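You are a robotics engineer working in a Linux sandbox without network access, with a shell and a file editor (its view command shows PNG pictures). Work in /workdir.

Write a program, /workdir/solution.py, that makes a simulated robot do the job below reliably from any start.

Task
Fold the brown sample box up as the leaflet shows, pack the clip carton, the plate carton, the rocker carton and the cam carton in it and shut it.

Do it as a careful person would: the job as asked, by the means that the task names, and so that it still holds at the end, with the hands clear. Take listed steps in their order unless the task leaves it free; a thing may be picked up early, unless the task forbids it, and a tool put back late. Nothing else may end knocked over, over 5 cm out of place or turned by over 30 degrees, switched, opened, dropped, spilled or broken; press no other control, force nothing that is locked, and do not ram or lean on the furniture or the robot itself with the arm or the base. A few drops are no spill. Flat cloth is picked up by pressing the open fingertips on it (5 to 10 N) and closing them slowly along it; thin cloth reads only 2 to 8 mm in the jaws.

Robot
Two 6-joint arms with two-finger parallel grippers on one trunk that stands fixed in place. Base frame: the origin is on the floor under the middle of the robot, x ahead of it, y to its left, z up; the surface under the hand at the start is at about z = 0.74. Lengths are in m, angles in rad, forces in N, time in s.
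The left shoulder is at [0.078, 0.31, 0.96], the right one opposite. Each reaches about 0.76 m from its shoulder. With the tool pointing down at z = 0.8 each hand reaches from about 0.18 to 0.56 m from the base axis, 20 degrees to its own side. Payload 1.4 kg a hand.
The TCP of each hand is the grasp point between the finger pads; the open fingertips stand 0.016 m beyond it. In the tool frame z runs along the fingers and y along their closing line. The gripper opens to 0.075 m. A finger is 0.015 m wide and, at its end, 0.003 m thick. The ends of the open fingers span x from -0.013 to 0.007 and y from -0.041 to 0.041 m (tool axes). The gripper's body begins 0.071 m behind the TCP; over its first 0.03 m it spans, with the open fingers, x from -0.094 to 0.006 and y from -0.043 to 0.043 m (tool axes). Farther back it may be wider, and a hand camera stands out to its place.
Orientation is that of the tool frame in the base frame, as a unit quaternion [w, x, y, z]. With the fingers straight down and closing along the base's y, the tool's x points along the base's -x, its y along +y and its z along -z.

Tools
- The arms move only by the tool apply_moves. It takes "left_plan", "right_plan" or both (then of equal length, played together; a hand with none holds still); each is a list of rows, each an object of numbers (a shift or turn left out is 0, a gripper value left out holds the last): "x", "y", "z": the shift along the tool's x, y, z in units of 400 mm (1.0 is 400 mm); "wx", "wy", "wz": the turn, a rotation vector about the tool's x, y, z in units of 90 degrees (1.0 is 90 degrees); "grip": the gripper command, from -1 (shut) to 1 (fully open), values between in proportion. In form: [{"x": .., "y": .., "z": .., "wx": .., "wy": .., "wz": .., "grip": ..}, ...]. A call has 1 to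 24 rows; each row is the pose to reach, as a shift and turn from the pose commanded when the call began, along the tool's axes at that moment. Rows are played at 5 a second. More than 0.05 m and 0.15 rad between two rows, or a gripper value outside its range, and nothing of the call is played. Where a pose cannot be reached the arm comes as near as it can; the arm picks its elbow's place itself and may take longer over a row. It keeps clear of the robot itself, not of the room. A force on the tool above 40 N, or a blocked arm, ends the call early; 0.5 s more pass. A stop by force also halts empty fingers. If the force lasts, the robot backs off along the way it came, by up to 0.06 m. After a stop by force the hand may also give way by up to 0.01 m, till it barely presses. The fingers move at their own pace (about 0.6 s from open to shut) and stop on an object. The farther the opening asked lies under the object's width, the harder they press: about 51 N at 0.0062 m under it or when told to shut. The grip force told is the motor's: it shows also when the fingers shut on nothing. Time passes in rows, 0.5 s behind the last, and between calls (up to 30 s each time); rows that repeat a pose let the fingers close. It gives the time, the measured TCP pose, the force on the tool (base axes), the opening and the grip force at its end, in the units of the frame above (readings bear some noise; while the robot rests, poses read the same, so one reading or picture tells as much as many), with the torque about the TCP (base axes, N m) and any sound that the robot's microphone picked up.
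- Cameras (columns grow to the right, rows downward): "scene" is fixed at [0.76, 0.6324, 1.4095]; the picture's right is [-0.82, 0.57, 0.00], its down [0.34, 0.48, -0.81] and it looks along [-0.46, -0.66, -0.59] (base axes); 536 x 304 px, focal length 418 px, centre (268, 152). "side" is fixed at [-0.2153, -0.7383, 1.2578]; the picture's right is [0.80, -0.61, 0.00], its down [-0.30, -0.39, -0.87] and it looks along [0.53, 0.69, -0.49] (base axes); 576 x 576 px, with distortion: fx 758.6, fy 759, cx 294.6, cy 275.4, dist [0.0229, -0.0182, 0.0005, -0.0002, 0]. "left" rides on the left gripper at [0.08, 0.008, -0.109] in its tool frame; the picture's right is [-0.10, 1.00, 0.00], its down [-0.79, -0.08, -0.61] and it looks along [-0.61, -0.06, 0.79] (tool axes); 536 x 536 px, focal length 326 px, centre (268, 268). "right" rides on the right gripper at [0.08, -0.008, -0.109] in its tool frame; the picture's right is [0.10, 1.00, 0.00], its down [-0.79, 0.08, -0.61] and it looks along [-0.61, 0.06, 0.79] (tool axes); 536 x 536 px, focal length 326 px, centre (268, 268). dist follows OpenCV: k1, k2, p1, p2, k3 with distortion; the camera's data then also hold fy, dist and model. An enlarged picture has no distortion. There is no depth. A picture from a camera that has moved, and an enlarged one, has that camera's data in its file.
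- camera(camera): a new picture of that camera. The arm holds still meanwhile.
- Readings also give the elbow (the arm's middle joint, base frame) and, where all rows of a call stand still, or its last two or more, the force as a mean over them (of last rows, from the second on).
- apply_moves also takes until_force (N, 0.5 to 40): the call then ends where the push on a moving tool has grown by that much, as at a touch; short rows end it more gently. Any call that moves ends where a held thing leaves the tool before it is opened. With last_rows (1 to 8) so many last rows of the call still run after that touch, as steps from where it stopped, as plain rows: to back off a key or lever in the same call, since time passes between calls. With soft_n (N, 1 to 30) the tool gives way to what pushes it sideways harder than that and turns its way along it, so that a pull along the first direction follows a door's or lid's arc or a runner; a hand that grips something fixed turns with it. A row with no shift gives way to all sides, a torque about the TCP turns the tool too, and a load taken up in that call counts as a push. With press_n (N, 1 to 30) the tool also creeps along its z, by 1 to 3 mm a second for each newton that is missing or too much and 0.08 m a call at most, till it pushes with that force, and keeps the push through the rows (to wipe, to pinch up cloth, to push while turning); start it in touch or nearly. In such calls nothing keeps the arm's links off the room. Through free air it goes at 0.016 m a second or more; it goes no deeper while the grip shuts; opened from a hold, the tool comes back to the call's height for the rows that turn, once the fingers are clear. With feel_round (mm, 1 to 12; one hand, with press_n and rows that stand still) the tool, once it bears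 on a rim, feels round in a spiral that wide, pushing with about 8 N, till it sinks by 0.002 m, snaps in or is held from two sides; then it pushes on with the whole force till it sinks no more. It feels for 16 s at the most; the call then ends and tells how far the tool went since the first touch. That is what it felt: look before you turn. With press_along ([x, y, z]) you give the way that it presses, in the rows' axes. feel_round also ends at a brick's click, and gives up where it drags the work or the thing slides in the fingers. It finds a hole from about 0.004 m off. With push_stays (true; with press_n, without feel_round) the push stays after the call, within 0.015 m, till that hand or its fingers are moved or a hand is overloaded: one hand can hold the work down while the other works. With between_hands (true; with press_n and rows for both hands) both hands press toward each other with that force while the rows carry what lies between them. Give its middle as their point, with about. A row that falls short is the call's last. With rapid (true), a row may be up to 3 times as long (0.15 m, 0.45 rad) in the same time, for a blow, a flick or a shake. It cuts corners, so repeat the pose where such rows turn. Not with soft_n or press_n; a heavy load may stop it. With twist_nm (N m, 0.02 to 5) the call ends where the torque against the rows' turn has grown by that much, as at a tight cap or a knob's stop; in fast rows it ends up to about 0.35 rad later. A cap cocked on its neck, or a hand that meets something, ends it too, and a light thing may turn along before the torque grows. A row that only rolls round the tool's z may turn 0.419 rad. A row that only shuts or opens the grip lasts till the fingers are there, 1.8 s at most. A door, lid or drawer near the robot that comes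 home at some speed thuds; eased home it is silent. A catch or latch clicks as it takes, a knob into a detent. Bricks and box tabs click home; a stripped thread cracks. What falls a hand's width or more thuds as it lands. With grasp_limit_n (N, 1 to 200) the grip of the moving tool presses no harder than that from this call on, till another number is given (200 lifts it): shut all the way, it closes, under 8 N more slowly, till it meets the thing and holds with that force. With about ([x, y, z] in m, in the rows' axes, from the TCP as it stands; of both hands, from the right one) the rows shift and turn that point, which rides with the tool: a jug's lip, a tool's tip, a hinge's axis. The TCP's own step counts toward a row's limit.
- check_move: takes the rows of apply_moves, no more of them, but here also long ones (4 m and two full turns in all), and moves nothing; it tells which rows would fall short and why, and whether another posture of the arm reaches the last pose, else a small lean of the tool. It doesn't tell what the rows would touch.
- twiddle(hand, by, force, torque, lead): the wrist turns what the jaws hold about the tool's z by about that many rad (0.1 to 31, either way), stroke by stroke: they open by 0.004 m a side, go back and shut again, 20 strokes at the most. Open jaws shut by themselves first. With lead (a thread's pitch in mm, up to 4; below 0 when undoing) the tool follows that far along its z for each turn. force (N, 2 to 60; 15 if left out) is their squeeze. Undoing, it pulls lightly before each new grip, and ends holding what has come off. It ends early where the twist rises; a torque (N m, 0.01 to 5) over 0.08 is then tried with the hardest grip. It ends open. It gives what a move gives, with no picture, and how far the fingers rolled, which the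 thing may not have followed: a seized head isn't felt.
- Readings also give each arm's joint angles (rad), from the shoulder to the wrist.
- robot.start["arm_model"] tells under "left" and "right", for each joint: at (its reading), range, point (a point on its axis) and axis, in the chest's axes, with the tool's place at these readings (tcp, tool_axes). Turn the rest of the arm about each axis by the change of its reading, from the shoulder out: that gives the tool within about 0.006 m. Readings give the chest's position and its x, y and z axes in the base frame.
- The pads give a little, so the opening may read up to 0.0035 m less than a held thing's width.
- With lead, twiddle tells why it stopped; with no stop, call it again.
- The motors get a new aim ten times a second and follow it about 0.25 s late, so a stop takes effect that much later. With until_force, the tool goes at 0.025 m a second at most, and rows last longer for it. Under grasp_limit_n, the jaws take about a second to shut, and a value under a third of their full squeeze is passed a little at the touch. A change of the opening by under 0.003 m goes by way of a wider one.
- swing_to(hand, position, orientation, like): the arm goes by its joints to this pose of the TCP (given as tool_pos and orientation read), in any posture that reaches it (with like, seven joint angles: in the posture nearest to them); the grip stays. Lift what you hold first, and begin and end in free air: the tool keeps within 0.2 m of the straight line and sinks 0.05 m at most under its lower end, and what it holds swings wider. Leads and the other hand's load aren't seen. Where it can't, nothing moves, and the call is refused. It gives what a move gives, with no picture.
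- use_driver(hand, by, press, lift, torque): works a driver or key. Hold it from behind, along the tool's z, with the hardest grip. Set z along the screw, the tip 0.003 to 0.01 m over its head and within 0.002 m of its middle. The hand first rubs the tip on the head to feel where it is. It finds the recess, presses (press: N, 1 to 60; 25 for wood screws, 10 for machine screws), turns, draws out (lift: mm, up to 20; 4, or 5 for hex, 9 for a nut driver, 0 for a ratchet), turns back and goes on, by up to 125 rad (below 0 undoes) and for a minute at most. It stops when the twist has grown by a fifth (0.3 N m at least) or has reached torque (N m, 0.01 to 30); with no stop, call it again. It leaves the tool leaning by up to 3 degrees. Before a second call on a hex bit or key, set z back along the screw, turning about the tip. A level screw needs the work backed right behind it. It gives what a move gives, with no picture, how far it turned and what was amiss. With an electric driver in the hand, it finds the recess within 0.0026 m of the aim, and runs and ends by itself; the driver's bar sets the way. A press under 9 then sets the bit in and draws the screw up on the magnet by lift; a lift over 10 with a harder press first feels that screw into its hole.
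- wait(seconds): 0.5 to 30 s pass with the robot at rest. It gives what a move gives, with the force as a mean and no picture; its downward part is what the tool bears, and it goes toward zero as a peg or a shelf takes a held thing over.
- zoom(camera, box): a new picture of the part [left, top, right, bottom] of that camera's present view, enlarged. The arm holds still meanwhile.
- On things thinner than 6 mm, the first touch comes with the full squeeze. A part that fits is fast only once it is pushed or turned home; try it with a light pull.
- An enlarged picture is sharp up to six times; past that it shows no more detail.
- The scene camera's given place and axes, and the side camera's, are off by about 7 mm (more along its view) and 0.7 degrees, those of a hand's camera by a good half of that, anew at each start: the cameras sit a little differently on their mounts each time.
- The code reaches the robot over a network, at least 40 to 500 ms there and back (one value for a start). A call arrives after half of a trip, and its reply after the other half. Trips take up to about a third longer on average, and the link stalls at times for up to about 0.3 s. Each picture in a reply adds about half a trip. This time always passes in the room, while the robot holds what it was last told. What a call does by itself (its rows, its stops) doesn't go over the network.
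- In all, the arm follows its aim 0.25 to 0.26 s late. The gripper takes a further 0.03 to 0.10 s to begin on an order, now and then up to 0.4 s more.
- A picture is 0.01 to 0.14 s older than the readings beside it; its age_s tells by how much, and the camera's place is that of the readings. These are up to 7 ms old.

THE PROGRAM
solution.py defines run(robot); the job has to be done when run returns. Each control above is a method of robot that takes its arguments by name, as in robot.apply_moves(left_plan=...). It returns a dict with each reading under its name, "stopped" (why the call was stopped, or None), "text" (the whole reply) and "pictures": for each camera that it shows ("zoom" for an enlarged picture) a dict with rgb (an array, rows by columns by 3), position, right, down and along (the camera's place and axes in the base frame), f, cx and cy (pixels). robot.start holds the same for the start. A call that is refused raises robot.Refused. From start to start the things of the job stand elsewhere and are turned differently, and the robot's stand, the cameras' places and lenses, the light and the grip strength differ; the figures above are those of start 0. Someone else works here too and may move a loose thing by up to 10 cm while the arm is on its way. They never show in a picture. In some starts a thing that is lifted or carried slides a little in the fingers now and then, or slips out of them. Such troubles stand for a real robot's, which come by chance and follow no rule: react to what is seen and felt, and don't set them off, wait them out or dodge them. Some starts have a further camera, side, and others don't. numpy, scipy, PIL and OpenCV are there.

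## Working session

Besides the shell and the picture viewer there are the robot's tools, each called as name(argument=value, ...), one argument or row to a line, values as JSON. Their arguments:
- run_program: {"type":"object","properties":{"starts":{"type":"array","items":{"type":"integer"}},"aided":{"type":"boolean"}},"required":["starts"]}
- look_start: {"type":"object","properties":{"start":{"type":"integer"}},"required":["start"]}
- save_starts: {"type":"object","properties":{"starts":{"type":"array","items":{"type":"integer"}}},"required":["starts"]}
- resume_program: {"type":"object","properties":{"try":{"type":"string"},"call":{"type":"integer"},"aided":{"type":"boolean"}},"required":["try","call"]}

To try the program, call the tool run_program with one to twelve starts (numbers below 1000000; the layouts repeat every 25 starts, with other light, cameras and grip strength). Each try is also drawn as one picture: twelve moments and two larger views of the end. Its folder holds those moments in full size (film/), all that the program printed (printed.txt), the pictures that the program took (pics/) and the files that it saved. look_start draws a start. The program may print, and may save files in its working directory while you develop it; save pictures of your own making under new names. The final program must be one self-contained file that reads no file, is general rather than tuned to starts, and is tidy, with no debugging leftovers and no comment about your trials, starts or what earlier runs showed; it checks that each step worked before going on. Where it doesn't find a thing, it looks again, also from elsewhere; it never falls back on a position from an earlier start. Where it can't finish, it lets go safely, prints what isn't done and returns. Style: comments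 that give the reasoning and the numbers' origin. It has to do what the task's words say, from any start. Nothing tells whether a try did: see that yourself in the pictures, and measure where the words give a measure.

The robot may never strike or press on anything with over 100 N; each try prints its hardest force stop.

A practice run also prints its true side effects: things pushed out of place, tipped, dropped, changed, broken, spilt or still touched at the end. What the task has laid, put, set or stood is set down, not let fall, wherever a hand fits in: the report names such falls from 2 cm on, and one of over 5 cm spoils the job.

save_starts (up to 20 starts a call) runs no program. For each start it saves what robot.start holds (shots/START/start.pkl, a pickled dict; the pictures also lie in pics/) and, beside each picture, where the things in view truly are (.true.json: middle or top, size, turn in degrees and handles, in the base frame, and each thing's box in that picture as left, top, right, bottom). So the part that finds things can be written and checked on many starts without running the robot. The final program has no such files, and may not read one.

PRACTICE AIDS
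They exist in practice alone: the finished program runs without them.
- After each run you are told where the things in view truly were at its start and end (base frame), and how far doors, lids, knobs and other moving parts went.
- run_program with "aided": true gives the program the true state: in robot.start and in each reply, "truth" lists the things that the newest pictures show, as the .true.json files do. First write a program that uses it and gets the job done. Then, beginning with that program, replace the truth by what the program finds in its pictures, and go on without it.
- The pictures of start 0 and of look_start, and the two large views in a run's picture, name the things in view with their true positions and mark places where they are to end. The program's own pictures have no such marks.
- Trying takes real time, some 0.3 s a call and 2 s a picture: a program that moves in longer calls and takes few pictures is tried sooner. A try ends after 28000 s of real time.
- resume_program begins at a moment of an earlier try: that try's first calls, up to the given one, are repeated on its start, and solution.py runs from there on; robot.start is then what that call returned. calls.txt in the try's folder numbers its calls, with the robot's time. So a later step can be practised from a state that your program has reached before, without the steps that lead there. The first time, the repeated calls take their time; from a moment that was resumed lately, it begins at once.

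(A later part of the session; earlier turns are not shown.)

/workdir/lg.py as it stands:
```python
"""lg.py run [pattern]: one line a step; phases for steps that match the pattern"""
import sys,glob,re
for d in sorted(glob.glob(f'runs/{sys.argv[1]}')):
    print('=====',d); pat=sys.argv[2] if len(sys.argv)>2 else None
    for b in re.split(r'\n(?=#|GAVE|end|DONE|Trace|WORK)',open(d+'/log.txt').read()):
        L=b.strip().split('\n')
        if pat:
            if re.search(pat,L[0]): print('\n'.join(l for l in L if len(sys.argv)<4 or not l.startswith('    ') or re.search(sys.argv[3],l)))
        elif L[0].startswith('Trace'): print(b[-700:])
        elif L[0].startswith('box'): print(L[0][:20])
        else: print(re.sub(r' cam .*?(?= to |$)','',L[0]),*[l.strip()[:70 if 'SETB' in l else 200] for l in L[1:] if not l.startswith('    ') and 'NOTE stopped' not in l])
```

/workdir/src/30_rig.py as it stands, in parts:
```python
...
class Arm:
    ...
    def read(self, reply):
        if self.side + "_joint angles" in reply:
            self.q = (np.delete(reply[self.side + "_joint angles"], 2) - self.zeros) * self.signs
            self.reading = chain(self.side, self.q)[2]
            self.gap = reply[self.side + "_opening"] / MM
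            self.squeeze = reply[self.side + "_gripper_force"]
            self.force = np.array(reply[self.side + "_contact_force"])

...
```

```bash
cd /workdir && awk '/^class Roll/,/^class LiftLid/' src/50_steps.py; cat exp/z.py; python3 lg.py 076_start249 'Roll' | cut -c1-220 | head -70
```

```text
class Roll(Step):
    """Raise the front wall, roll the inner wall over the ears and press it home, while the other hand pins the base.

    The shut fingers get under the inner wall's lifted edge and take it up. Then the jaws open, the
    inner tip pushing the inner wall down while the outer one backs the front wall, and shut on both.
    """

    REACH = 36  # mm from the inner wall's crease to the fingertip; with less, the wall top would bend instead
    sprung = {"front wall": 50, "wall top": 38, "inner wall": 68}

    def __init__(self, folds):
        self.wall, self.bent = folds["front wall"], folds["wall top"] + folds["inner wall"]
        self.fresh = self.wall < 30 or self.bent < 80  # else it has been rolled before, and did not lock
        # N outward: a front wall that is pushed past square wedges the sides and the ears under the inner wall.
        self.pull = 1.5 if self.fresh else -3
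        ways = self.ways((1, -1), (5, 15, 28), (-35, -25), (48, 20, -35))
        result = {name: 90 for name in PANELS if "front" in name or "side" in name or name in self.sprung}
        # The fingertips' long side lies across the wall's top, so that they can't miss it.
        styles = itertools.product((-130, -110, -90, -70, -50, 50, 70, 90, 110, 130), range(-45, 46, 15), (-62, 62))
        seats = [pressing(facing(camera_side, lean, 0), (0, 0, TIP), (x, HALF_BASE - 2, WALL + 4), 30, abs(lean) * 2e-4)
                 for camera_side, lean, x in styles]
        shapes = [folds] + [{**FLAT, "front wall": 92, "wall top": top} for top in (30, 60, 90)]
        helps = [Help(pins(((0, -30, CARD), (0, -15, CARD)), 18), None, shapes), Help(Choice(seats), ["held"], [FLAT])]
        super().__init__("front wall", {**folds, **dict.fromkeys(self.sprung, 0)}, result, ways, helps)

    def way(self, sense, lean, under, aside):
        def at(ahead, height, tilt, gap=3, force=(0, 0), grip=None):
            return key(jaw_axes(Y, sense, tilt, lean), (7, -sense * gap / 2, TIP), (-sense * aside, HALF_BASE + ahead, height),
                       gap, grip, (0, *force))

        def beneath(wall, bent, reach):
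            """Where the fingertip is when its back bears the inner wall; wall and wall top measure 52 mm."""
            ahead, height, _ = 52 * heading(wall) + reach * heading(wall + bent) + 3 * heading(wall + bent - 90)
            return ahead, max(height + CARD / 2, 4)

        def rising(wall, bent, reach, gap, push=2.5):
            """The inner wall gives by 18 degrees under the push; the fingertip trails, so it aims well inside the edge."""
            ahead, height = beneath(wall, max(bent, self.bent + min(18, wall - self.wall)), reach)
            return at(ahead, height, under, gap, push * unit((-height, ahead)))

        def rolled(angle, press, short=0):
            """The inner tip on the inner wall, which points so far below the level; the outer tip stays put."""
            ahead, height = -4 - self.REACH * cos(angle) - 4 * sin(angle), 54 - (self.REACH + 4) * sin(angle)
            gap = math.hypot(2 - ahead, height - 20)
            return at(ahead, height, math.atan2(20 - height, max(2 - ahead, 25)) / DEG, gap, (self.pull * cos(angle), -press), gap - short)

        if self.fresh:
            start = beneath(self.wall - 12, self.bent, 32)
            down = at(max(beneath(self.wall, self.bent, WALL)[0] + 14, start[0]), start[1], under)
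            # The jaws open wide early, so that the outer tip comes at the front wall from outside and not from above.
            raising = [at(*start, under)] + [rising(wall, 0, 21, np.interp(wall, (25, 65), (3, FULL_GAP)))
                                             for wall in np.linspace(self.wall, 82, 10)]
            over = [rising(87, 58, 26, FULL_GAP, 3), rising(87, 76, 31, 62, 3), at(-34, 58, under, 50, (0, -4))]
        else:
            # The inner wall is now too limp to lift by, so the outer tip stands the wall up.
            down, raising = at(-20, 64, -35, FULL_GAP), [at(-45, 70, -35, FULL_GAP, (-2.5, 0)), at(-59, 77, -35, FULL_GAP, (-5, 0))]
            over = [at(-34, 66, -40, 48, (-5, 0)), at(-29, 50, -35, 39, (-4, -2))]
        return Way({
            "above": [raised(down, 65)],
            "down": [down],
            "raise": raising,
            "over": over,
            "tuck": [at(-35, 54, -30, 50, (self.pull, -4)), *[at(-38, 42, -30, 50, (self.pull, -5))] * 2],
            "close": [rolled(30, 6), rolled(40, 7)],
            "push": [rolled(50, 8, 3), rolled(60, 8, 4), rolled(60, 8, 4)],
            "shut": [rolled(75, 8, 6), rolled(90, 8, 10), rolled(90, 8, 12), rolled(90, 8, 12)],
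            "held": [at(-8.5, 22, 3, 10, (0, -4), 0)] * 2,
            "eased": [at(-13.5, 22, 3, 15)] * 2,
            "open": [at(-40, 22, 0, FULL_GAP)],
            "leave": [at(-40, 50, 0, FULL_GAP), at(-20, 100, 0, FULL_GAP)],
        }, abs(lean - 15) * 2e-4 + (under + 35) * 3e-4)

    def run(self, hands):
        hands.go("down")
        hands.go("raise", 10)
        hands.go("over", 8)
        hands.expect_at("over", 18)
        for _ in range(3 * self.fresh):
            hands.go("tuck", 5)
            hands.expect_at("tuck", 23)
            hands.go("close", 4, grasp_limit_n=10)
            if hands.miss("close")[2] < 13:
                break
            self.pull += 1
            hands.revise()
        for _ in range(3):
            hands.go("push", 4, grasp_limit_n=25)
            hands.go("shut", 4, grasp_limit_n=200)
            if hands.miss("shut")[2] < 12:
                break
        hands.expect_gap(6)
        hands.go("held", 4, grasp_limit_n=25)
        # The tabs only click into their slots under a hard push from above, and while the jaws squeeze lightly.
        for phase, squeeze in (("held", 9), ("held", 5), ("held", 16), ("eased", 9), ("held", 7), ("eased", 9)):
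            if not hands.clicked:
                hands.let_up()
                hands.go(phase, 4, grasp_limit_n=squeeze)
                hands.press(1)
            if not hands.clicked:
                hands.press_harder()
        hands.dismiss("open", "leave")
        hands.go("open", 6)
        hands.go("leave")


def lid_point(back, lid, along, inward=0.0):
    """Where a point lies (y, z in mm) that is so far along the lid from its crease and so far off its inner face."""
    total = back + lid
    return np.array([-HALF_BASE - WALL * cos(back) - along * cos(total) + inward * sin(total),
                     CARD / 2 + WALL * sin(back) + along * sin(total) + inward * cos(total)])


class LiftLid(Step):

def peek(h,tag):
    h.rig.call('camera',camera='scene'); A=angles(); a=h.rig.arms[h.side]; Bi=inv(h.frame); T=Bi@a.pose
    tips=sorted(apply(T,np.array([(7,s*a.gap/2,TIP) for s in(1,-1)])*MM)/MM,key=lambda p:p[1])
    w,t,i=[A.get(k,np.nan) for k in('front wall','wall top','inner wall')]
    if np.isnan(w+t+i): return log('      ',tag,A)
    c=np.array([HALF_BASE,1.5])+45*heading(w)[:2]+7*heading(w+t)[:2]; d=tips[0][1:]-c; u=heading(w+t+i)[:2]
    o=h.rig.arms[h.helper]
    log(f'      {tag} w{w:.0f} t{t:.0f} i{i:.0f} along {d@u:.0f} off {d[0]*u[1]-d[1]*u[0]:.0f} tips',*[ints(p[1:]) for p in tips],'F',ints((Bi[:3,:3]@a.force)[1:]),f'sq{a.squeeze:.0f} H{o.force[2]:.0f}',slid(h))
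_go5=Hands.go
def go5(self,phase,pace=25,**k):
    _go5(self,phase,pace,**k)
    if isinstance(self.step,Roll) and phase in('raise','over'): peek(self,phase[:2])
Hands.go=go5
_harder=Hands.press_harder
def harder(self): peek(self,'p'); _harder(self); peek(self,'P')
Hands.press_harder=harder
===== runs/076_start249
#443 Roll front wall l15 cam -163 lean 44>133 x-49 | cam -140 lean 32>-90 x3 cam 109 lean 15>-0 x66 
    down: err 2,2,3 gap 5/3 sq 0 F -1,-1,1 
    raise: err 4,-4,8 gap 73/75 sq 0 F -1,3,-2 
      ra w69 t22 i25 along 35 off -4 tips 74,80 133,37 F 3,-2 sq0 H17 
    over: err 3,1,5 gap 50/50 sq 1 F -3,1,6 
      ov w91 t24 i32 along 30 off -7 tips 43,63 85,34 F 1,6 sq1 H17 
    tuck: err 4,3,4 gap 50/50 sq 2 F 0,-1,5 {Rfront ear: 92, Rside: 79, inner wall: 68, front wall: 89, wall top: 26, Rback ear: 94, Lfront ear: 92, Lside: 79, Lback ear: 92} 
    close: err 2,-1,9 gap 38/37 sq 0 F -4,3,11 {Rside: 81, inner wall: 86, front wall: 91, wall top: 22, Lside: 81} 
    push: err 3,-4,11 gap 30/27 sq 22 F 0,-1,11 
    shut: err 2,-10,14 gap 21/12 sq 54 F -2,4,12 {Rside: 85, inner wall: 115, wall top: 28, Lside: 85} 
    push: err -7,-1,-12 gap 25/27 sq 2 F 1,-1,2 
    shut: err -9,-2,-8 gap 12/12 sq 55 F -5,5,6 {Rfront ear: 90, Rside: 88, inner wall: 123, wall top: 56, Lfront ear: 90, Lside: 88} 
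    held: err -7,-1,-16 gap 9/10 sq 25 F 1,-3,-1 
    held: err -7,-1,-14 gap 9/10 sq 11 F 2,-1,-1 
      p w90 t62 i118 along 42 off 3 tips 67,8 76,9 F 0,-1 sq13 H29 
  NOTE stopped in row 9 (Rhand): the arm was blocked; the commanded pose is now the measured one
  SETBACK held stopped in row 9 (Rhand): the arm was blocked; the commanded pose is now the measured
    look 2: [0.0, 0.01] [0.5 0.7 0.1] [(51, (0.9)), (40, (3.8)), (66, (3.3))]
  => 378,-159,-20 {front wall: 51, wall top: 40, inner wall: 66, Lfront ear: 99} TRUE {Lfront ear: 86}
#491 Roll front wall l9 cam -163 lean 44>133 x-49 | cam -136 lean 18>-60 x3 cam 109 lean 15>-0 x66 
    down: err 2,0,2 gap 74/75 sq 0 F 0,1,1 
    raise: err -4,-3,0 gap 75/75 sq 2 F -2,4,0 
      ra w86 t29 i62 along 63 off 21 tips 15,77 75,33 F 4,0 sq2 H18 
    over: err -5,-4,2 gap 47/39 sq 1 F 2,1,-1 
      ov w85 t28 i63 along 38 off -2 tips 40,54 78,27 F 1,-1 sq1 H18 
    push: err -6,-3,10 gap 27/27 sq 22 F -4,4,12 
    shut: err -5,-7,13 gap 21/12 sq 44 F -5,3,13 {Rside: 85, inner wall: 114, wall top: 35, Lside: 85} 
    push: err -12,1,-16 gap 23/27 sq 0 F 1,0,1 
    shut: err -11,-2,-7 gap 11/12 sq 55 F -4,7,9 {Rside: 88, inner wall: 121, wall top: 58, back wall: 2, Lside: 88} 
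    held: err -10,1,-19 gap 9/10 sq 23 F 2,-2,-2 
    held: err -10,2,-16 gap 9/10 sq 11 F 1,0,-1 
      p w90 t61 i119 along 45 off 2 tips 68,5 77,5 F 0,-2 sq12 H29 box -4,2,0
  NOTE stopped in row 8 (Rhand): the arm was blocked; the commanded pose is now the measured one
  SETBACK held stopped in row 8 (Rhand): the arm was blocked; the commanded pose is now the measured
    look 2: [0.0, 0.02] [0.9 0.7 0.1] [(54, (0.6)), (35, (3.3)), (69, (3.3))]
  => 375,-164,-21 {front wall: 54, wall top: 35, inner wall: 69, Rfront ear: 80} TRUE {Lfront ear: 83}
#535 Roll front wall l9 cam -163 lean 44>133 x-49 | cam -136 lean 18>-60 x3 cam 109 lean 15>-0 x66 
    down: err 1,1,3 gap 75/75 sq 0 F -1,0,1 
    raise: err -3,-3,1 gap 75/75 sq 0 F -4,4,0 
      ra w86 t29 i62 along 64 off 23 tips 14,78 75,35 F 4,0 sq0 H17 
    over: err -3,-6,2 gap 49/39 sq 1 F 2,2,0 
      ov w83 t28 i62 along 42 off -2 tips 38,55 77,26 F 2,0 sq1 H17 
    push: err -3,-4,10 gap 27/27 sq 22 F -5,3,12 
    shut: err -4,-6,12 gap 17/12 sq 36 F -4,3,13 {Rside: 86, inner wall: 116, wall top: 43, back wall: 0, Lside: 86} 
    push: err -11,-1,-18 gap 23/27 sq 1 F 1,2,2 
    shut: err -10,-3,-7 gap 11/12 sq 48 F -5,6,8 {Rside: 88, inner wall: 121, wall top: 58, back wall: 3, Lside: 88} 
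    held: err -9,-1,-20 gap 9/10 sq 24 F 3,-3,-3 
    held: err -9,1,-17 gap 9/10 sq 13 F 1,0,-1 
      p w90 t61 i118 along 45 off 1 tips 69,5 78,5 F 0,-3 sq13 H27 box -4,2,0
  NOTE stopped in row 9 (Rhand): the arm was blocked; the commanded pose is now the measured one
  SETBACK held stopped in row 9 (Rhand): the arm was blocked; the commanded pose is now the measured
    look 2: [0.0, 0.04] [1  0.7 0.1] [(53, (0.6)), (35, (3.3)), (70, (3.3))]
  => 373,-168,-24 {Rfront ear: 77} TRUE {Rfront ear: 83, Lfront ear: 83}
GAVE UP too many (Roll, front wall)
```

```bash
cd /workdir && for d in runs/076_*; do echo == $d; grep -E '^      (p|P) |blocked; the commanded pose is now the measured one|^#[0-9]+ Roll|^    (held|eased|open):' $d/log.txt | cut -c1-130 | head -24; done
```

```text
== runs/076_start215
    open: err 0,-1,0 gap 50/49 sq 0 F 4,3,-1 
    open: err -1,-1,1 gap 49/49 sq 0 F 0,0,1 
    open: err -6,2,-2 gap 74/75 sq 0 F -2,-1,9 
    open: err -8,1,-3 gap 74/75 sq 0 F -1,0,8 
    open: err -4,-1,-2 gap 74/75 sq 0 F -1,-2,9 
    open: err -3,-2,-3 gap 73/75 sq 0 F -1,1,8 
    open: err 4,2,-2 gap 74/75 sq 0 F 0,2,10 
    open: err -6,-1,-3 gap 74/75 sq 0 F 0,2,9 
    open: err 6,2,-2 gap 74/75 sq 0 F 0,2,8 
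    open: err 8,3,-3 gap 74/75 sq 0 F 0,1,7 
    open: err 5,2,-2 gap 74/75 sq 0 F 1,2,8 
    open: err 6,0,-3 gap 74/75 sq 0 F 1,0,11 
    open: err 5,0,-2 gap 73/75 sq 0 F 0,1,7 
    open: err 0,-1,1 gap 54/49 sq 2 F -3,2,2 
    open: err -1,0,1 gap 50/49 sq 0 F -1,-1,0 
    open: err 0,0,0 gap 74/75 sq 0 F -3,2,12 
    open: err 0,2,0 gap 74/75 sq 0 F 0,0,12 
#671 Roll front wall l12 cam -163 lean 44>133 x-49 | cam -179 lean 18>-60 x-3 cam 126 lean 30>-0 x70 
    held: err 5,2,3 gap 9/10 sq 21 F -1,1,6 
    held: err 4,2,3 gap 9/10 sq 12 F -1,1,6 
      p w90 t62 i118 along 25 off 0 tips 70,25 79,25 F 0,2 sq13 H28 
  NOTE stopped in row 10 (Rhand): the arm was blocked; the commanded pose is now the measured one
    open: err -5,1,-2 gap 74/75 sq 0 F 1,3,9 
    open: err -6,1,-2 gap 74/75 sq 0 F 1,3,7 
== runs/076_start223
    open: err -1,0,-2 gap 74/75 sq 0 F 0,-1,11 
    open: err -9,1,-2 gap 74/75 sq 0 F -1,1,9 
    open: err -8,2,-2 gap 74/75 sq 0 F 0,1,9 
    open: err -8,2,-1 gap 74/75 sq 0 F 1,0,10 
    open: err -3,0,-2 gap 74/75 sq 0 F 1,2,10 
    open: err -7,0,-2 gap 73/75 sq 0 F 0,1,9 
    open: err -7,0,-2 gap 74/75 sq 0 F 0,1,9 
    open: err 1,3,-2 gap 74/75 sq 0 F 2,2,8 
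    open: err 6,5,-2 gap 74/75 sq 0 F 2,0,8 
    open: err 5,4,-2 gap 74/75 sq 0 F 1,-2,7 
    open: err 4,3,-2 gap 74/75 sq 0 F 2,1,7 
    open: err 0,2,-3 gap 73/75 sq 0 F 0,0,9 
    open: err 2,4,-3 gap 74/75 sq 0 F 1,0,8 
    open: err 3,4,-2 gap 74/75 sq 0 F 0,4,9 
    open: err 4,6,-2 gap 74/75 sq 0 F 3,3,6 
#456 Roll front wall l9 cam -163 lean 44>133 x-21 | cam 173 lean 43>-120 x1 cam 109 lean 15>-0 x66 
    held: err -3,-1,-16 gap 9/10 sq 21 F 1,-2,-2 
    held: err -4,-1,-13 gap 9/10 sq 11 F 1,0,0 
      p w90 t63 i117 along 41 off 2 tips 68,9 77,9 F 0,-2 sq13 H28 box -3,1,1
      P w90 t80 i101 along 40 off 2 tips 68,8 77,8 F 0,-3 sq12 H33 box -3,1,1
    open: err -1,1,-5 gap 74/75 sq 0 F -1,1,1 
    open: err -5,-1,-1 gap 74/75 sq 0 F 2,-1,10 
    open: err -5,-2,-1 gap 74/75 sq 0 F -2,0,12 
    open: err -17,-2,-1 gap 74/75 sq 0 F 0,0,8 
== runs/076_start225
    open: err -2,-1,0 gap 49/49 sq 0 F -2,-1,0 
    open: err -1,0,0 gap 49/49 sq 0 F 0,0,0 
    open: err -1,-1,1 gap 49/49 sq 0 F 0,-1,0 
    open: err -1,1,0 gap 49/49 sq 0 F 0,0,0 
    open: err -11,0,-2 gap 74/75 sq 0 F -3,-3,9 
    open: err -10,2,-2 gap 74/75 sq 0 F -2,1,9 
    open: err -4,0,-2 gap 74/75 sq 0 F 0,0,10 
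    open: err 0,1,-2 gap 74/75 sq 0 F 2,3,12 
    open: err -6,0,-2 gap 74/75 sq 0 F 1,3,9 
    open: err -5,0,-2 gap 74/75 sq 0 F 1,2,10 
    open: err 3,1,-2 gap 74/75 sq 0 F 1,4,9 
    open: err 12,3,-2 gap 74/75 sq 0 F 1,-2,7 
    open: err 5,3,-3 gap 74/75 sq 0 F 1,1,8 
    open: err 1,0,-3 gap 74/75 sq 0 F -1,1,11 
    open: err 3,2,-3 gap 73/75 sq 0 F 1,0,9 
    open: err 2,2,-2 gap 74/75 sq 0 F -4,2,10 
    open: err 2,7,-2 gap 74/75 sq 0 F 0,0,10 
    open: err 3,8,-2 gap 74/75 sq 0 F 1,0,8 
#542 Roll front wall l12 cam -163 lean 44>133 x-49 | cam -179 lean 18>-60 x-3 cam 129 lean 15>-0 x66 
    held: err -10,1,-13 gap 9/10 sq 24 F 2,-1,1 
    held: err -10,0,-13 gap 9/10 sq 11 F 1,1,1 
    open: err -4,-1,-6 gap 75/75 sq 0 F 1,-1,-1 
    open: err -6,1,-2 gap 74/75 sq 0 F -1,-1,10 
    open: err -6,1,-1 gap 74/75 sq 0 F 0,1,8 
== runs/076_start226
    open: err -5,1,-2 gap 74/75 sq 0 F 0,0,8 
    open: err -5,1,-2 gap 74/75 sq 0 F -2,1,9 
    open: err -2,3,-2 gap 74/75 sq 0 F 1,2,9 
    open: err 1,0,-3 gap 74/75 sq 0 F 1,1,11 
    open: err -2,1,-3 gap 74/75 sq 0 F -1,-1,9 
    open: err 3,3,-3 gap 74/75 sq 0 F 1,1,9 
    open: err 2,0,-2 gap 74/75 sq 0 F 0,1,9 
    open: err 1,-1,-2 gap 74/75 sq 0 F -1,2,10 
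    open: err -2,0,2 gap 49/49 sq 0 F -1,0,1 
    open: err 2,-1,-3 gap 74/75 sq 0 F 1,0,11 
    open: err 5,4,-3 gap 74/75 sq 0 F 1,1,10 
    open: err 3,7,-3 gap 74/75 sq 0 F 0,0,9 
#431 Roll front wall l15 cam -163 lean 44>133 x-49 | cam -140 lean 32>-90 x3 cam 129 lean 15>-0 x66 
    held: err 2,0,0 gap 9/10 sq 21 F 1,0,2 
    held: err 2,0,0 gap 9/10 sq 11 F 2,0,4 
      p w90 t62 i118 along 28 off 2 tips 68,22 77,22 F 0,1 sq12 H27 
  NOTE stopped in row 10 (Rhand): the arm was blocked; the commanded pose is now the measured one
    open: err 2,0,0 gap 61/61 sq 0 F 0,0,1 
    open: err -6,0,-2 gap 74/75 sq 0 F 0,1,10 
    open: err -6,2,-3 gap 74/75 sq 0 F 0,5,8 
    open: err -4,1,-3 gap 74/75 sq 0 F 1,1,9 
    open: err 5,3,-3 gap 72/75 sq 0 F -1,-1,10 
    open: err 5,2,-2 gap 74/75 sq 0 F 2,2,7 
    open: err 4,2,-2 gap 74/75 sq 0 F 2,3,6 
== runs/076_start227
    open: err -2,-2,-2 gap 74/75 sq 0 F 3,2,9 
    open: err -10,-1,-3 gap 74/75 sq 0 F 0,1,9 
    open: err -8,-2,-2 gap 74/75 sq 0 F 2,3,7 
    open: err -1,1,-2 gap 74/75 sq 0 F 2,2,10 
    open: err -7,-1,-2 gap 74/75 sq 0 F -1,0,10 
    open: err 8,4,-2 gap 74/75 sq 0 F 2,3,7 
    open: err 7,5,-2 gap 74/75 sq 0 F 0,-1,6 
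    open: err 2,2,-3 gap 74/75 sq 0 F 0,1,7 
    open: err 2,3,-2 gap 74/75 sq 0 F 0,-1,8 
    open: err 3,3,-2 gap 74/75 sq 0 F 1,1,8 
    open: err -2,0,0 gap 49/49 sq 0 F 0,-1,0 
    open: err -6,-1,-2 gap 74/75 sq 0 F -4,-1,10 
    open: err 2,6,-3 gap 74/75 sq 0 F -1,2,10 
    open: err 2,11,-3 gap 74/75 sq 0 F -1,2,7 
#499 Roll front wall l12 cam -163 lean 44>133 x-49 | cam -137 lean 32>-60 x6 cam 109 lean 15>-0 x66 
    held: err -1,-1,-1 gap 9/10 sq 26 F 0,1,4 
    held: err -1,-1,0 gap 9/10 sq 12 F 1,-1,4 
      p w90 t64 i116 along 28 off 2 tips 68,21 77,22 F 0,2 sq12 H27 
  NOTE stopped in row 10 (Rhand): the arm was blocked; the commanded pose is now the measured one
    open: err -5,0,-2 gap 74/75 sq 0 F 2,-1,11 
    open: err -8,-1,-1 gap 74/75 sq 0 F 2,-2,8 
    open: err -3,-1,-1 gap 74/75 sq 0 F 3,-3,9 
    open: err 9,-3,-2 gap 74/75 sq 0 F 5,-2,10 
    open: err 4,-1,-2 gap 74/75 sq 0 F 0,2,7 
== runs/076_start230
    open: err -4,-2,-2 gap 74/75 sq 0 F 0,0,10 
    open: err -8,-1,-2 gap 74/75 sq 0 F -3,-2,9 
    open: err -8,1,-1 gap 74/75 sq 0 F -2,1,9 
    open: err -5,-1,-3 gap 72/75 sq 0 F 0,1,10 
    open: err -5,-1,-2 gap 73/75 sq 0 F 0,1,9 
    open: err 3,1,-2 gap 74/75 sq 0 F -2,2,11 
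    open: err 5,1,-3 gap 74/75 sq 0 F 1,0,10 
    open: err 3,2,-2 gap 74/75 sq 0 F -1,4,8 
    open: err 1,0,-3 gap 74/75 sq 0 F -2,4,9 
    open: err 4,-1,-3 gap 74/75 sq 0 F 0,0,9 
    open: err 5,0,-3 gap 74/75 sq 0 F 1,-1,9 
    open: err 1,2,-2 gap 74/75 sq 0 F -2,1,10 
    open: err 3,7,-1 gap 74/75 sq 0 F -1,1,8 
#455 Roll front wall l12 cam -163 lean 44>133 x-49 | cam -179 lean 18>-60 x-3 cam 129 lean 15>-0 x66 
    held: err -3,1,-11 gap 9/10 sq 20 F 2,0,1 
    held: err -3,2,-11 gap 9/10 sq 12 F 3,1,1 
      p w90 t63 i116 along 39 off 1 tips 69,11 78,11 F 0,0 sq12 H28 
  NOTE stopped in row 9 (Rhand): the arm was blocked; the commanded pose is now the measured one
    open: err -3,2,-2 gap 74/75 sq 0 F 1,0,8 
    open: err -8,2,-2 gap 74/75 sq 0 F 2,1,8 
    open: err -2,2,-2 gap 74/75 sq 0 F 0,0,9 
    open: err 13,3,-3 gap 73/75 sq 0 F 4,1,9 
    open: err 5,2,-2 gap 74/75 sq 0 F 2,1,5 
    open: err 5,5,-2 gap 74/75 sq 0 F 3,1,6 
== runs/076_start232
    open: err -2,0,0 gap 75/75 sq 0 F 1,2,11 
    open: err -4,1,0 gap 75/75 sq 0 F 2,1,11 
    open: err -12,2,0 gap 74/75 sq 0 F 1,2,10 
    open: err -4,0,0 gap 74/75 sq 0 F 2,3,11 
    open: err -4,-1,-1 gap 73/75 sq 0 F 1,2,10 
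    open: err -5,-1,-1 gap 72/75 sq 0 F -3,-2,11 
    open: err 7,2,0 gap 74/75 sq 0 F 2,1,9 
    open: err 8,6,0 gap 75/75 sq 0 F 2,0,8 
    open: err 7,5,0 gap 74/75 sq 0 F 1,0,7 
    open: err 1,2,0 gap 75/75 sq 0 F -1,-1,10 
    open: err 4,2,0 gap 73/75 sq 0 F 4,3,9 
    open: err 0,0,-1 gap 49/49 sq 0 F 1,0,-1 
    open: err 1,0,0 gap 49/49 sq 0 F 0,0,0 
    open: err 3,5,-1 gap 75/75 sq 0 F -3,2,8 
    open: err 4,8,-1 gap 75/75 sq 0 F 1,4,7 
#478 Roll front wall l13 cam -163 lean 44>133 x-49 | cam -140 lean 32>-90 x3 cam 109 lean 15>-0 x66 
    held: err -1,-1,-4 gap 9/10 sq 23 F 2,-2,3 
    held: err 0,0,-3 gap 9/10 sq 13 F 2,-2,3 
      p w90 t62 i118 along 31 off 2 tips 68,19 77,19 F -1,1 sq13 H29 
  NOTE stopped in row 9 (Rhand): the arm was blocked; the commanded pose is now the measured one
    open: err -3,-1,1 gap 75/75 sq 0 F 1,-1,11 
    open: err -11,0,0 gap 74/75 sq 0 F -2,0,10 
    open: err -2,0,1 gap 75/75 sq 0 F 2,-1,12 
    open: err 12,-3,0 gap 73/75 sq 0 F 4,-1,10 
== runs/076_start234
    open: err -7,-2,-3 gap 74/75 sq 0 F 0,1,11 
    open: err -2,-3,-3 gap 74/75 sq 0 F -1,-7,10 
    open: err -7,-2,-2 gap 74/75 sq 0 F -2,-3,9 
    open: err -2,-2,-2 gap 74/75 sq 0 F 3,5,10 
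    open: err -3,-2,-2 gap 74/75 sq 0 F -2,-3,10 
    open: err 2,0,1 gap 49/49 sq 0 F -2,-1,0 
    open: err -3,0,-2 gap 74/75 sq 0 F 2,2,10 
    open: err 4,2,-2 gap 74/75 sq 0 F 1,1,8 
    open: err 4,2,-2 gap 74/75 sq 0 F 1,-1,8 
    open: err 1,2,-2 gap 74/75 sq 0 F -1,-1,10 
    open: err 1,1,-3 gap 74/75 sq 0 F 1,-1,8 
    open: err 0,6,-3 gap 74/75 sq 0 F 1,0,12 
    open: err 4,3,-2 gap 74/75 sq 0 F -3,3,9 
    open: err -2,1,4 gap 61/61 sq 0 F 0,0,0 
#476 Roll front wall l13 cam -163 lean 44>133 x-49 | cam -140 lean 32>-90 x3 cam 129 lean 15>-0 x66 
    held: err -4,3,-11 gap 9/10 sq 23 F 0,1,0 
    held: err -4,2,-11 gap 9/10 sq 13 F 1,0,1 
      p w90 t63 i116 along 39 off -0 tips 70,11 80,11 F 0,0 sq13 H29 
  NOTE stopped in row 9 (Rhand): the arm was blocked; the commanded pose is now the measured one
#523 Roll front wall l12 cam -163 lean 44>133 x-49 | cam -179 lean 18>-60 x-3 cam 129 lean 15>-0 x66 
    held: err -1,3,6 gap 9/10 sq 21 F 0,0,8 
    held: err -1,3,6 gap 9/10 sq 12 F -1,0,8 
    open: err -4,1,-4 gap 75/75 sq 0 F 3,-2,-2 
    open: err -2,0,-2 gap 74/75 sq 0 F 2,4,8 
== runs/076_start235
    open: err -1,0,-1 gap 49/49 sq 0 F -2,-1,0 
    open: err -4,-1,-2 gap 75/75 sq 0 F 0,-1,10 
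    open: err -3,-1,-2 gap 75/75 sq 0 F 0,1,9 
    open: err -5,2,-2 gap 75/75 sq 0 F -3,-3,10 
    open: err -3,0,-2 gap 75/75 sq 0 F -1,-2,10 
    open: err -5,0,-2 gap 74/75 sq 0 F 1,3,9 
    open: err 4,3,-3 gap 75/75 sq 0 F 0,-1,9 
    open: err 2,3,-2 gap 75/75 sq 0 F 0,1,9 
    open: err -4,-2,-2 gap 73/75 sq 0 F 1,1,9 
    open: err 6,2,-3 gap 75/75 sq 0 F 1,0,8 
    open: err 6,3,-2 gap 75/75 sq 0 F 1,1,8 
    open: err 1,3,-2 gap 74/75 sq 0 F 0,2,10 
    open: err 2,0,-2 gap 73/75 sq 0 F 1,2,8 
    open: err 2,1,-2 gap 74/75 sq 0 F 0,1,9 
    open: err -2,0,0 gap 49/49 sq 0 F -2,-1,0 
    open: err -1,-1,0 gap 49/49 sq 0 F -1,-1,0 
    open: err -2,10,-5 gap 74/75 sq 0 F -4,2,10 
    open: err -2,12,-5 gap 75/75 sq 0 F 2,1,7 
    open: err -1,14,-5 gap 74/75 sq 0 F 4,1,8 
#660 Roll front wall l14 cam -163 lean 44>133 x-49 | cam -137 lean 32>-60 x6 cam 129 lean 15>-0 x66 
    held: err -4,0,-9 gap 9/10 sq 21 F 3,0,-1 
    held: err -4,0,-9 gap 9/10 sq 13 F 2,0,0 
    open: err -3,0,-3 gap 75/75 sq 0 F 3,-1,0 
    open: err -5,1,-2 gap 74/75 sq 0 F -2,1,10 
== runs/076_start237
    open: err 0,2,1 gap 49/49 sq 0 F 1,0,1 
    open: err 0,-3,2 gap 74/75 sq 0 F 1,0,12 
    open: err -5,-2,2 gap 74/75 sq 0 F 1,-2,12 
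    open: err -2,-2,1 gap 74/75 sq 0 F -2,0,12 
    open: err -4,-1,1 gap 74/75 sq 0 F 0,-1,12 
    open: err 2,-2,2 gap 74/75 sq 0 F -1,0,11 
    open: err 7,-4,2 gap 74/75 sq 0 F 2,-2,9 
    open: err 2,-5,1 gap 74/75 sq 0 F 0,0,10 
    open: err 0,-1,1 gap 74/75 sq 0 F -2,1,11 
    open: err 3,-1,2 gap 74/75 sq 0 F -1,0,10 
    open: err 3,8,1 gap 74/75 sq 0 F 1,0,11 
== runs/076_start241
    open: err 0,1,1 gap 49/49 sq 0 F -1,-1,0 
    open: err -10,2,1 gap 74/75 sq 0 F -1,4,10 
    open: err -1,2,1 gap 74/75 sq 0 F 1,2,11 
    open: err -2,1,1 gap 74/75 sq 0 F 0,3,11 
    open: err -5,1,1 gap 74/75 sq 0 F -1,-2,10 
    open: err -5,1,0 gap 73/75 sq 0 F 1,3,10 
    open: err 7,2,1 gap 74/75 sq 0 F 1,-1,10 
    open: err 2,2,1 gap 74/75 sq 0 F -1,-3,12 
    open: err 1,0,0 gap 74/75 sq 0 F -1,-1,10 
    open: err 5,2,1 gap 74/75 sq 0 F 0,2,10 
    open: err 0,-1,1 gap 49/49 sq 0 F -2,-1,0 
    open: err 1,0,-1 gap 74/75 sq 0 F -4,2,10 
    open: err 2,12,-1 gap 74/75 sq 0 F 2,2,10 
#449 Roll front wall l9 cam -163 lean 44>133 x-49 | cam -179 lean 18>-60 x-3 cam 126 lean 30>-0 x70 
    held: err -6,0,-10 gap 9/10 sq 22 F 3,0,-2 
    held: err -7,0,-9 gap 9/10 sq 11 F 0,0,-1 
      p w91 t60 i119 along 37 off 3 tips 67,13 76,13 F 0,-1 sq13 H29 
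      P w90 t61 i119 along 38 off 3 tips 67,12 77,12 F -1,-1 sq12 H34 
    held: err -11,-1,-10 gap 9/10 sq 6 F 0,1,0 
      p w90 t68 i112 along 37 off 2 tips 68,12 77,12 F -1,-1 sq7 H29 box -4,-1,1
  NOTE stopped in row 10 (Rhand): the arm was blocked; the commanded pose is now the measured one
#513 Roll front wall l6 cam -163 lean 44>133 x-21 | cam -179 lean 18>-30 x-2 cam 126 lean 30>-0 x70 
    held: err 3,0,10 gap 44/10 sq 26 F -1,-1,10 
    held: err 3,1,9 gap 44/10 sq 12 F -1,0,9 
== runs/076_start249
    open: err -3,2,1 gap 74/75 sq 0 F 3,2,10 
    open: err -4,2,0 gap 74/75 sq 0 F 3,2,10 
    open: err -2,1,0 gap 74/75 sq 0 F -2,-1,12 
    open: err -4,0,0 gap 73/75 sq 0 F 1,0,10 
    open: err 4,5,1 gap 74/75 sq 0 F 0,-2,9 
    open: err 7,4,1 gap 74/75 sq 0 F 0,-1,9 
    open: err 1,0,2 gap 48/49 sq 0 F 1,1,0 
    open: err 0,-1,0 gap 61/61 sq 0 F 0,0,0 
    open: err -4,0,0 gap 74/75 sq 0 F -1,-2,12 
    open: err 4,4,0 gap 74/75 sq 0 F 0,0,10 
    open: err 3,2,1 gap 74/75 sq 0 F 1,1,10 
    open: err 3,6,1 gap 74/75 sq 0 F -2,1,10 
    open: err 6,9,1 gap 74/75 sq 0 F -1,1,7 
#443 Roll front wall l15 cam -163 lean 44>133 x-49 | cam -140 lean 32>-90 x3 cam 109 lean 15>-0 x66 
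    held: err -7,-1,-16 gap 9/10 sq 25 F 1,-3,-1 
    held: err -7,-1,-14 gap 9/10 sq 11 F 2,-1,-1 
      p w90 t62 i118 along 42 off 3 tips 67,8 76,9 F 0,-1 sq13 H29 
  NOTE stopped in row 9 (Rhand): the arm was blocked; the commanded pose is now the measured one
#491 Roll front wall l9 cam -163 lean 44>133 x-49 | cam -136 lean 18>-60 x3 cam 109 lean 15>-0 x66 
    held: err -10,1,-19 gap 9/10 sq 23 F 2,-2,-2 
    held: err -10,2,-16 gap 9/10 sq 11 F 1,0,-1 
      p w90 t61 i119 along 45 off 2 tips 68,5 77,5 F 0,-2 sq12 H29 box -4,2,0
  NOTE stopped in row 8 (Rhand): the arm was blocked; the commanded pose is now the measured one
#535 Roll front wall l9 cam -163 lean 44>133 x-49 | cam -136 lean 18>-60 x3 cam 109 lean 15>-0 x66 
```

```bash
cd /workdir && cat t66.py | head -40; grep -n -B3 -A12 'arm was blocked' runs/076_start249/texts.txt | cut -c1-260 | head -40; grep -n 'def pressing' -A16 src/40_plan.py
```

```text
"""seating presses of all Rolls"""
from off import *
import re,json,glob
for g in sys.argv[1:]:
  for d in sorted(glob.glob('runs/'+g)):
    run=d[5:]; t=open(d+'/log.txt').read()
    steps=[(int(m[1]),m[2]) for m in re.finditer(r'^#(\d+) (\w+)',t,re.M)]+[(10**6,'')]
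    spans=[(a[0],b[0]) for a,b in zip(steps,steps[1:]) if a[1]=='Roll']
    if not spans: continue
    St={}
    for r in records(run):
        if r['kind']=='start': arms={h:Arm(h,r['start']) for h in SIDES}
        if r['kind']=='cal': [arms[h].set_errors(r['errors'][h]) for h in SIDES]
        if r['kind']=='step' and r['type']=='Roll': St[r['call']]=r
    blks=re.split(r'\n(?=\d+ [a-z_]+ )',open(d+'/texts.txt').read())
    for a,b in spans:
        S=St[a]; out=[]
        for blk in blks:
            n=int(blk.split()[0])
            if a<n<=b and 'joint angles' in blk and 'apply_moves' in blk[:20]:
                dd={l.split(':')[0]:json.loads(l.split(':')[1]) for l in blk.split('\n') if l.startswith(('left_','right_'))}
                P={}
                for h in SIDES:
                    A=arms[h]; A.read(dd); T=inv(S['box'])@A.pose; P[h]=((apply(T,(0,0,.016))/MM).round().astype(int),(inv(S['box'])[:3,:3]@A.force).round().astype(int),A.gap,A.squeeze)
                for h in SIDES:
                    p,F,g_,s=P[h]; q,G,g2,s2=P[OTHER[h]]
                    if (F[2]>20 or 'click' in blk) and p[1]>55 and g_<3 and p[2]>20 and g2<17:
                        j=lambda v:','.join(map(str,v))
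                        out.append(f"{j(p)}/{j(F)} [{j(q[1:])}/{j(G[1:])} s{s2:.0f}]"+('*'*blk.count('click')))
        if out: print(run[:3],run[9:],' | '.join(out))
8033-chest position: [-0.0, -0.0001, 0.9602]
8034-chest axes: [[1.0, 0.0, 0.0], [0.0, 1.0, 0.0], [0.0, 0.0, 1.0]]
8035-stops so far: 2, the hardest at 40 N
8036:stopped in row 9 (right hand): the arm was blocked; the commanded pose is now the measured one
8037-476 apply_moves time: 865.5
8038-left_tool_pos: [0.3471, -0.061, 0.7676]
8039-left_orientation: [0.2, 0.144, 0.969, -0.031]
8040-left_contact_force: [-0.9, 2.0, -0.7]
8041-left_wrist_torque: [0.0, 0.15, -0.02]
8042-left_opening: 0.009
8043-left_gripper_force: 11.3
8044-left_joint angles: [0.932, 0.782, 0.0, 1.618, 0.407, 1.806, 0.595]
8045-left_elbow: [0.1829, 0.135, 1.147]
8046-right_tool_pos: [0.4618, -0.1025, 0.8086]
8047-right_orientation: [-0.13, 0.698, 0.702, -0.061]
8048-right_contact_force: [0.3, 0.9, 2.3]
--
8804-chest position: [-0.0, -0.0001, 0.9602]
8805-chest axes: [[1.0, 0.0, 0.0], [0.0, 1.0, 0.0], [0.0, 0.0, 1.0]]
8806-stops so far: 3, the hardest at 40 N
8807:stopped in row 8 (right hand): the arm was blocked; the commanded pose is now the measured one
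8808-520 apply_moves time: 934.1
8809-left_tool_pos: [0.345, -0.0672, 0.7642]
8810-left_orientation: [0.183, 0.152, 0.971, -0.035]
8811-left_contact_force: [-1.0, 1.2, 0.7]
8812-left_wrist_torque: [0.07, -0.01, 0.01]
8813-left_opening: 0.009
8814-left_gripper_force: 10.9
8815-left_joint angles: [0.932, 0.813, 0.0, 1.567, 0.443, 1.775, 0.59]
8816-left_elbow: [0.1861, 0.1301, 1.1412]
8817-right_tool_pos: [0.4635, -0.1143, 0.8083]
8818-right_orientation: [-0.131, 0.704, 0.696, -0.055]
8819-right_contact_force: [0.6, -0.2, 1.6]
--
9573-chest position: [-0.0, -0.0001, 0.9602]
9574-chest axes: [[1.0, 0.0, 0.0], [0.0, 1.0, 0.0], [0.0, 0.0, 1.0]]
9575-stops so far: 4, the hardest at 40 N
9576:stopped in row 9 (right hand): the arm was blocked; the commanded pose is now the measured one
9577-564 apply_moves time: 1003.4
9578-left_tool_pos: [0.3446, -0.0712, 0.7635]
45:def pressing(R, point, place, press, dislike, coming_from=None):
46-    """The way to press down with the fingertips. The jaws stay ajar, or they would count as gripping.
47-
48-    A fingertip that leans by about 48 degrees has no hold on card, so no way uses that lean.
49-    """
50-    down = key(R, point, place, 4, force=-press * Z)
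51-    coming_from = Z / 2 - R[:, 2] if coming_from is None else coming_from
52-    above = down._replace(T=pose(p=coming_from * (65 - place[2] * 2 / 3) * MM) @ down.T, force=np.zeros(3))
53-    return Way({"above": [above], "down": [down]}, dislike)
54-
55-
56-@functools.lru_cache
57-def pins(spots, press, leans=(18, 32, 43)):
58-    """Ways to pin the blank at one of these spots, the first ones best. A pin withstands nearly half its press sideways."""
59-    ways = []
60-    for camera_side in range(0, 360, 45):
61-        for lean, toward in [(0, 0), *itertools.product(leans, range(0, 360, 30))]:
```

```bash
cd /workdir && python3 - <<'E'
import re,glob
for d in sorted(glob.glob('runs/07[456]_*')):
    blks=re.split(r'\n(?=\d+ [a-z_]+ )',open(d+'/texts.txt').read())
    calls={int(l.split()[0]):l for l in open(d+'/calls.txt') if l.split() and l.split()[0].isdigit()}
    for i,b in enumerate(blks):
        if 'arm was blocked' in b:
            n=int(b.split()[0]); print(d,n,[l for l in b.split('\n') if l.startswith(('heard','stopped','stops'))])
E
head -c 1200 runs/076_start249/calls.txt; grep -E '^47[3-6]' runs/076_start249/calls.txt | cut -c1-600; grep -n 'def wind_up' -A14 src/10_kin.py
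```

```text
runs/076_start215 702 ['stops so far: 3, the hardest at 40 N', 'stopped in row 10 (right hand): the arm was blocked; the commanded pose is now the measured one']
runs/076_start226 462 ['heard: click, click', 'stops so far: 2, the hardest at 40 N', 'stopped in row 10 (right hand): the arm was blocked; the commanded pose is now the measured one']
runs/076_start227 528 ['heard: click, click', 'stops so far: 1', 'stopped in row 10 (right hand): the arm was blocked; the commanded pose is now the measured one']
runs/076_start230 485 ['heard: click, click', 'stops so far: 2, the hardest at 40 N', 'stopped in row 9 (right hand): the arm was blocked; the commanded pose is now the measured one']
runs/076_start232 508 ['heard: click, click', 'stops so far: 2, the hardest at 40 N', 'stopped in row 9 (right hand): the arm was blocked; the commanded pose is now the measured one']
runs/076_start234 507 ['stops so far: 2, the hardest at 40 N', 'stopped in row 9 (right hand): the arm was blocked; the commanded pose is now the measured one']
runs/076_start241 497 ['stops so far: 1', 'stopped in row 10 (right hand): the arm was blocked; the commanded pose is now the measured one']
runs/076_start249 475 ['stops so far: 2, the hardest at 40 N', 'stopped in row 9 (right hand): the arm was blocked; the commanded pose is now the measured one']
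runs/076_start249 519 ['stops so far: 3, the hardest at 40 N', 'stopped in row 8 (right hand): the arm was blocked; the commanded pose is now the measured one']
runs/076_start249 563 ['stops so far: 4, the hardest at 40 N', 'stopped in row 9 (right hand): the arm was blocked; the commanded pose is now the measured one']
1 1.3 s apply_moves
2 3.8 s swing_to
3 5.0 s wait
4 5.2 s camera
5 6.7 s apply_moves
6 8.4 s swing_to
7 9.6 s wait
8 9.8 s camera
9 12.2 s swing_to
10 14.3 s swing_to
11 15.5 s wait
12 15.7 s camera
13 17.8 s swing_to
14 19.0 s swing_to
15 20.5 s swing_to
16 21.8 s wait
17 21.9 s camera
18 24.2 s swing_to
19 25.7 s swing_to
20 26.9 s wait
21 27.2 s camera
22 29.4 s swing_to
23 30.9 s swing_to
24 32.2 s wait
25 32.4 s camera
26 36.6 s swing_to
27 37.8 s wait
28 38.0 s camera
29 40.5 s swing_to
30 41.9 s swing_to
31 43.1 s wait
32 43.3 s camera
33 46.0 s swing_to
34 47.6 s swing_to
35 48.8 s wait
36 49.0 s camera
37 52.3 s swing_to
38 53.5 s wait
39 53.7 s camera
40 56.9 s swing_to
41 58.1 s wait
42 58.3 s camera
43 61.1 s swing_to
44 62.4 s wait
45 62.6 s camera
46 65.6 s swing_to
47 66.8 s wait
48 67.0 s camera
49 69.5 s swing_to
50 70.9 s swing_to
51 72.1 s wait
52 72.3 s camera
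53 75.3 s swing_to
54 76.5 s wait
55 76.7 s camera
56 79.3 s swing_to
57 80.5 s wait
58 80.8 s camera
59 83.4 s swing_to
60 84.6 s wait
61 84.8 s camera
62 87.5 s swing_to
63 88.7 s wait
64 88.9 s camera
65 91.9 s swing_to
66 93.1 s wait
67 93.3 s camera
68 96.5 s swing_to
69 97.7 s wait
70 97.9 s camera
7473 861.8 s apply_moves
474 862.0 s camera
475 864.6 s apply_moves
476 865.5 s apply_moves
81:def wind_up(side, q, force, at):
82-    """How far the soft joints must be aimed past q for the hand to push with a force at a point."""
83-    points, axes, _ = chain(side, q)
84-    return dot(np.cross(axes, at[..., None, :] - points), force[..., None, :]) / STIFFNESS
85-
86-
87-def weight_torques(side, q):
88-    """What the arm's own weight loads each joint with (link masses in kg, usual for arms of this size)."""
89-    points, axes, T = chain(side, q)
90-    middles = (points[..., 1:5, :] + points[..., 2:6, :]) / 2
91-    centres = [*np.moveaxis(middles, -2, 0), T[..., :3, :] @ (-0.035, 0, -0.095, 1)]
92-    return sum(-9.81 * mass * np.cross(axes, centre[..., None, :] - points)[..., 2] * (np.arange(6) < borne_by)
93-               for mass, centre, borne_by in zip((1.47, 0.98, 0.47, 0.4, 0.7), centres, range(2, 7)))
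94-
95-
```

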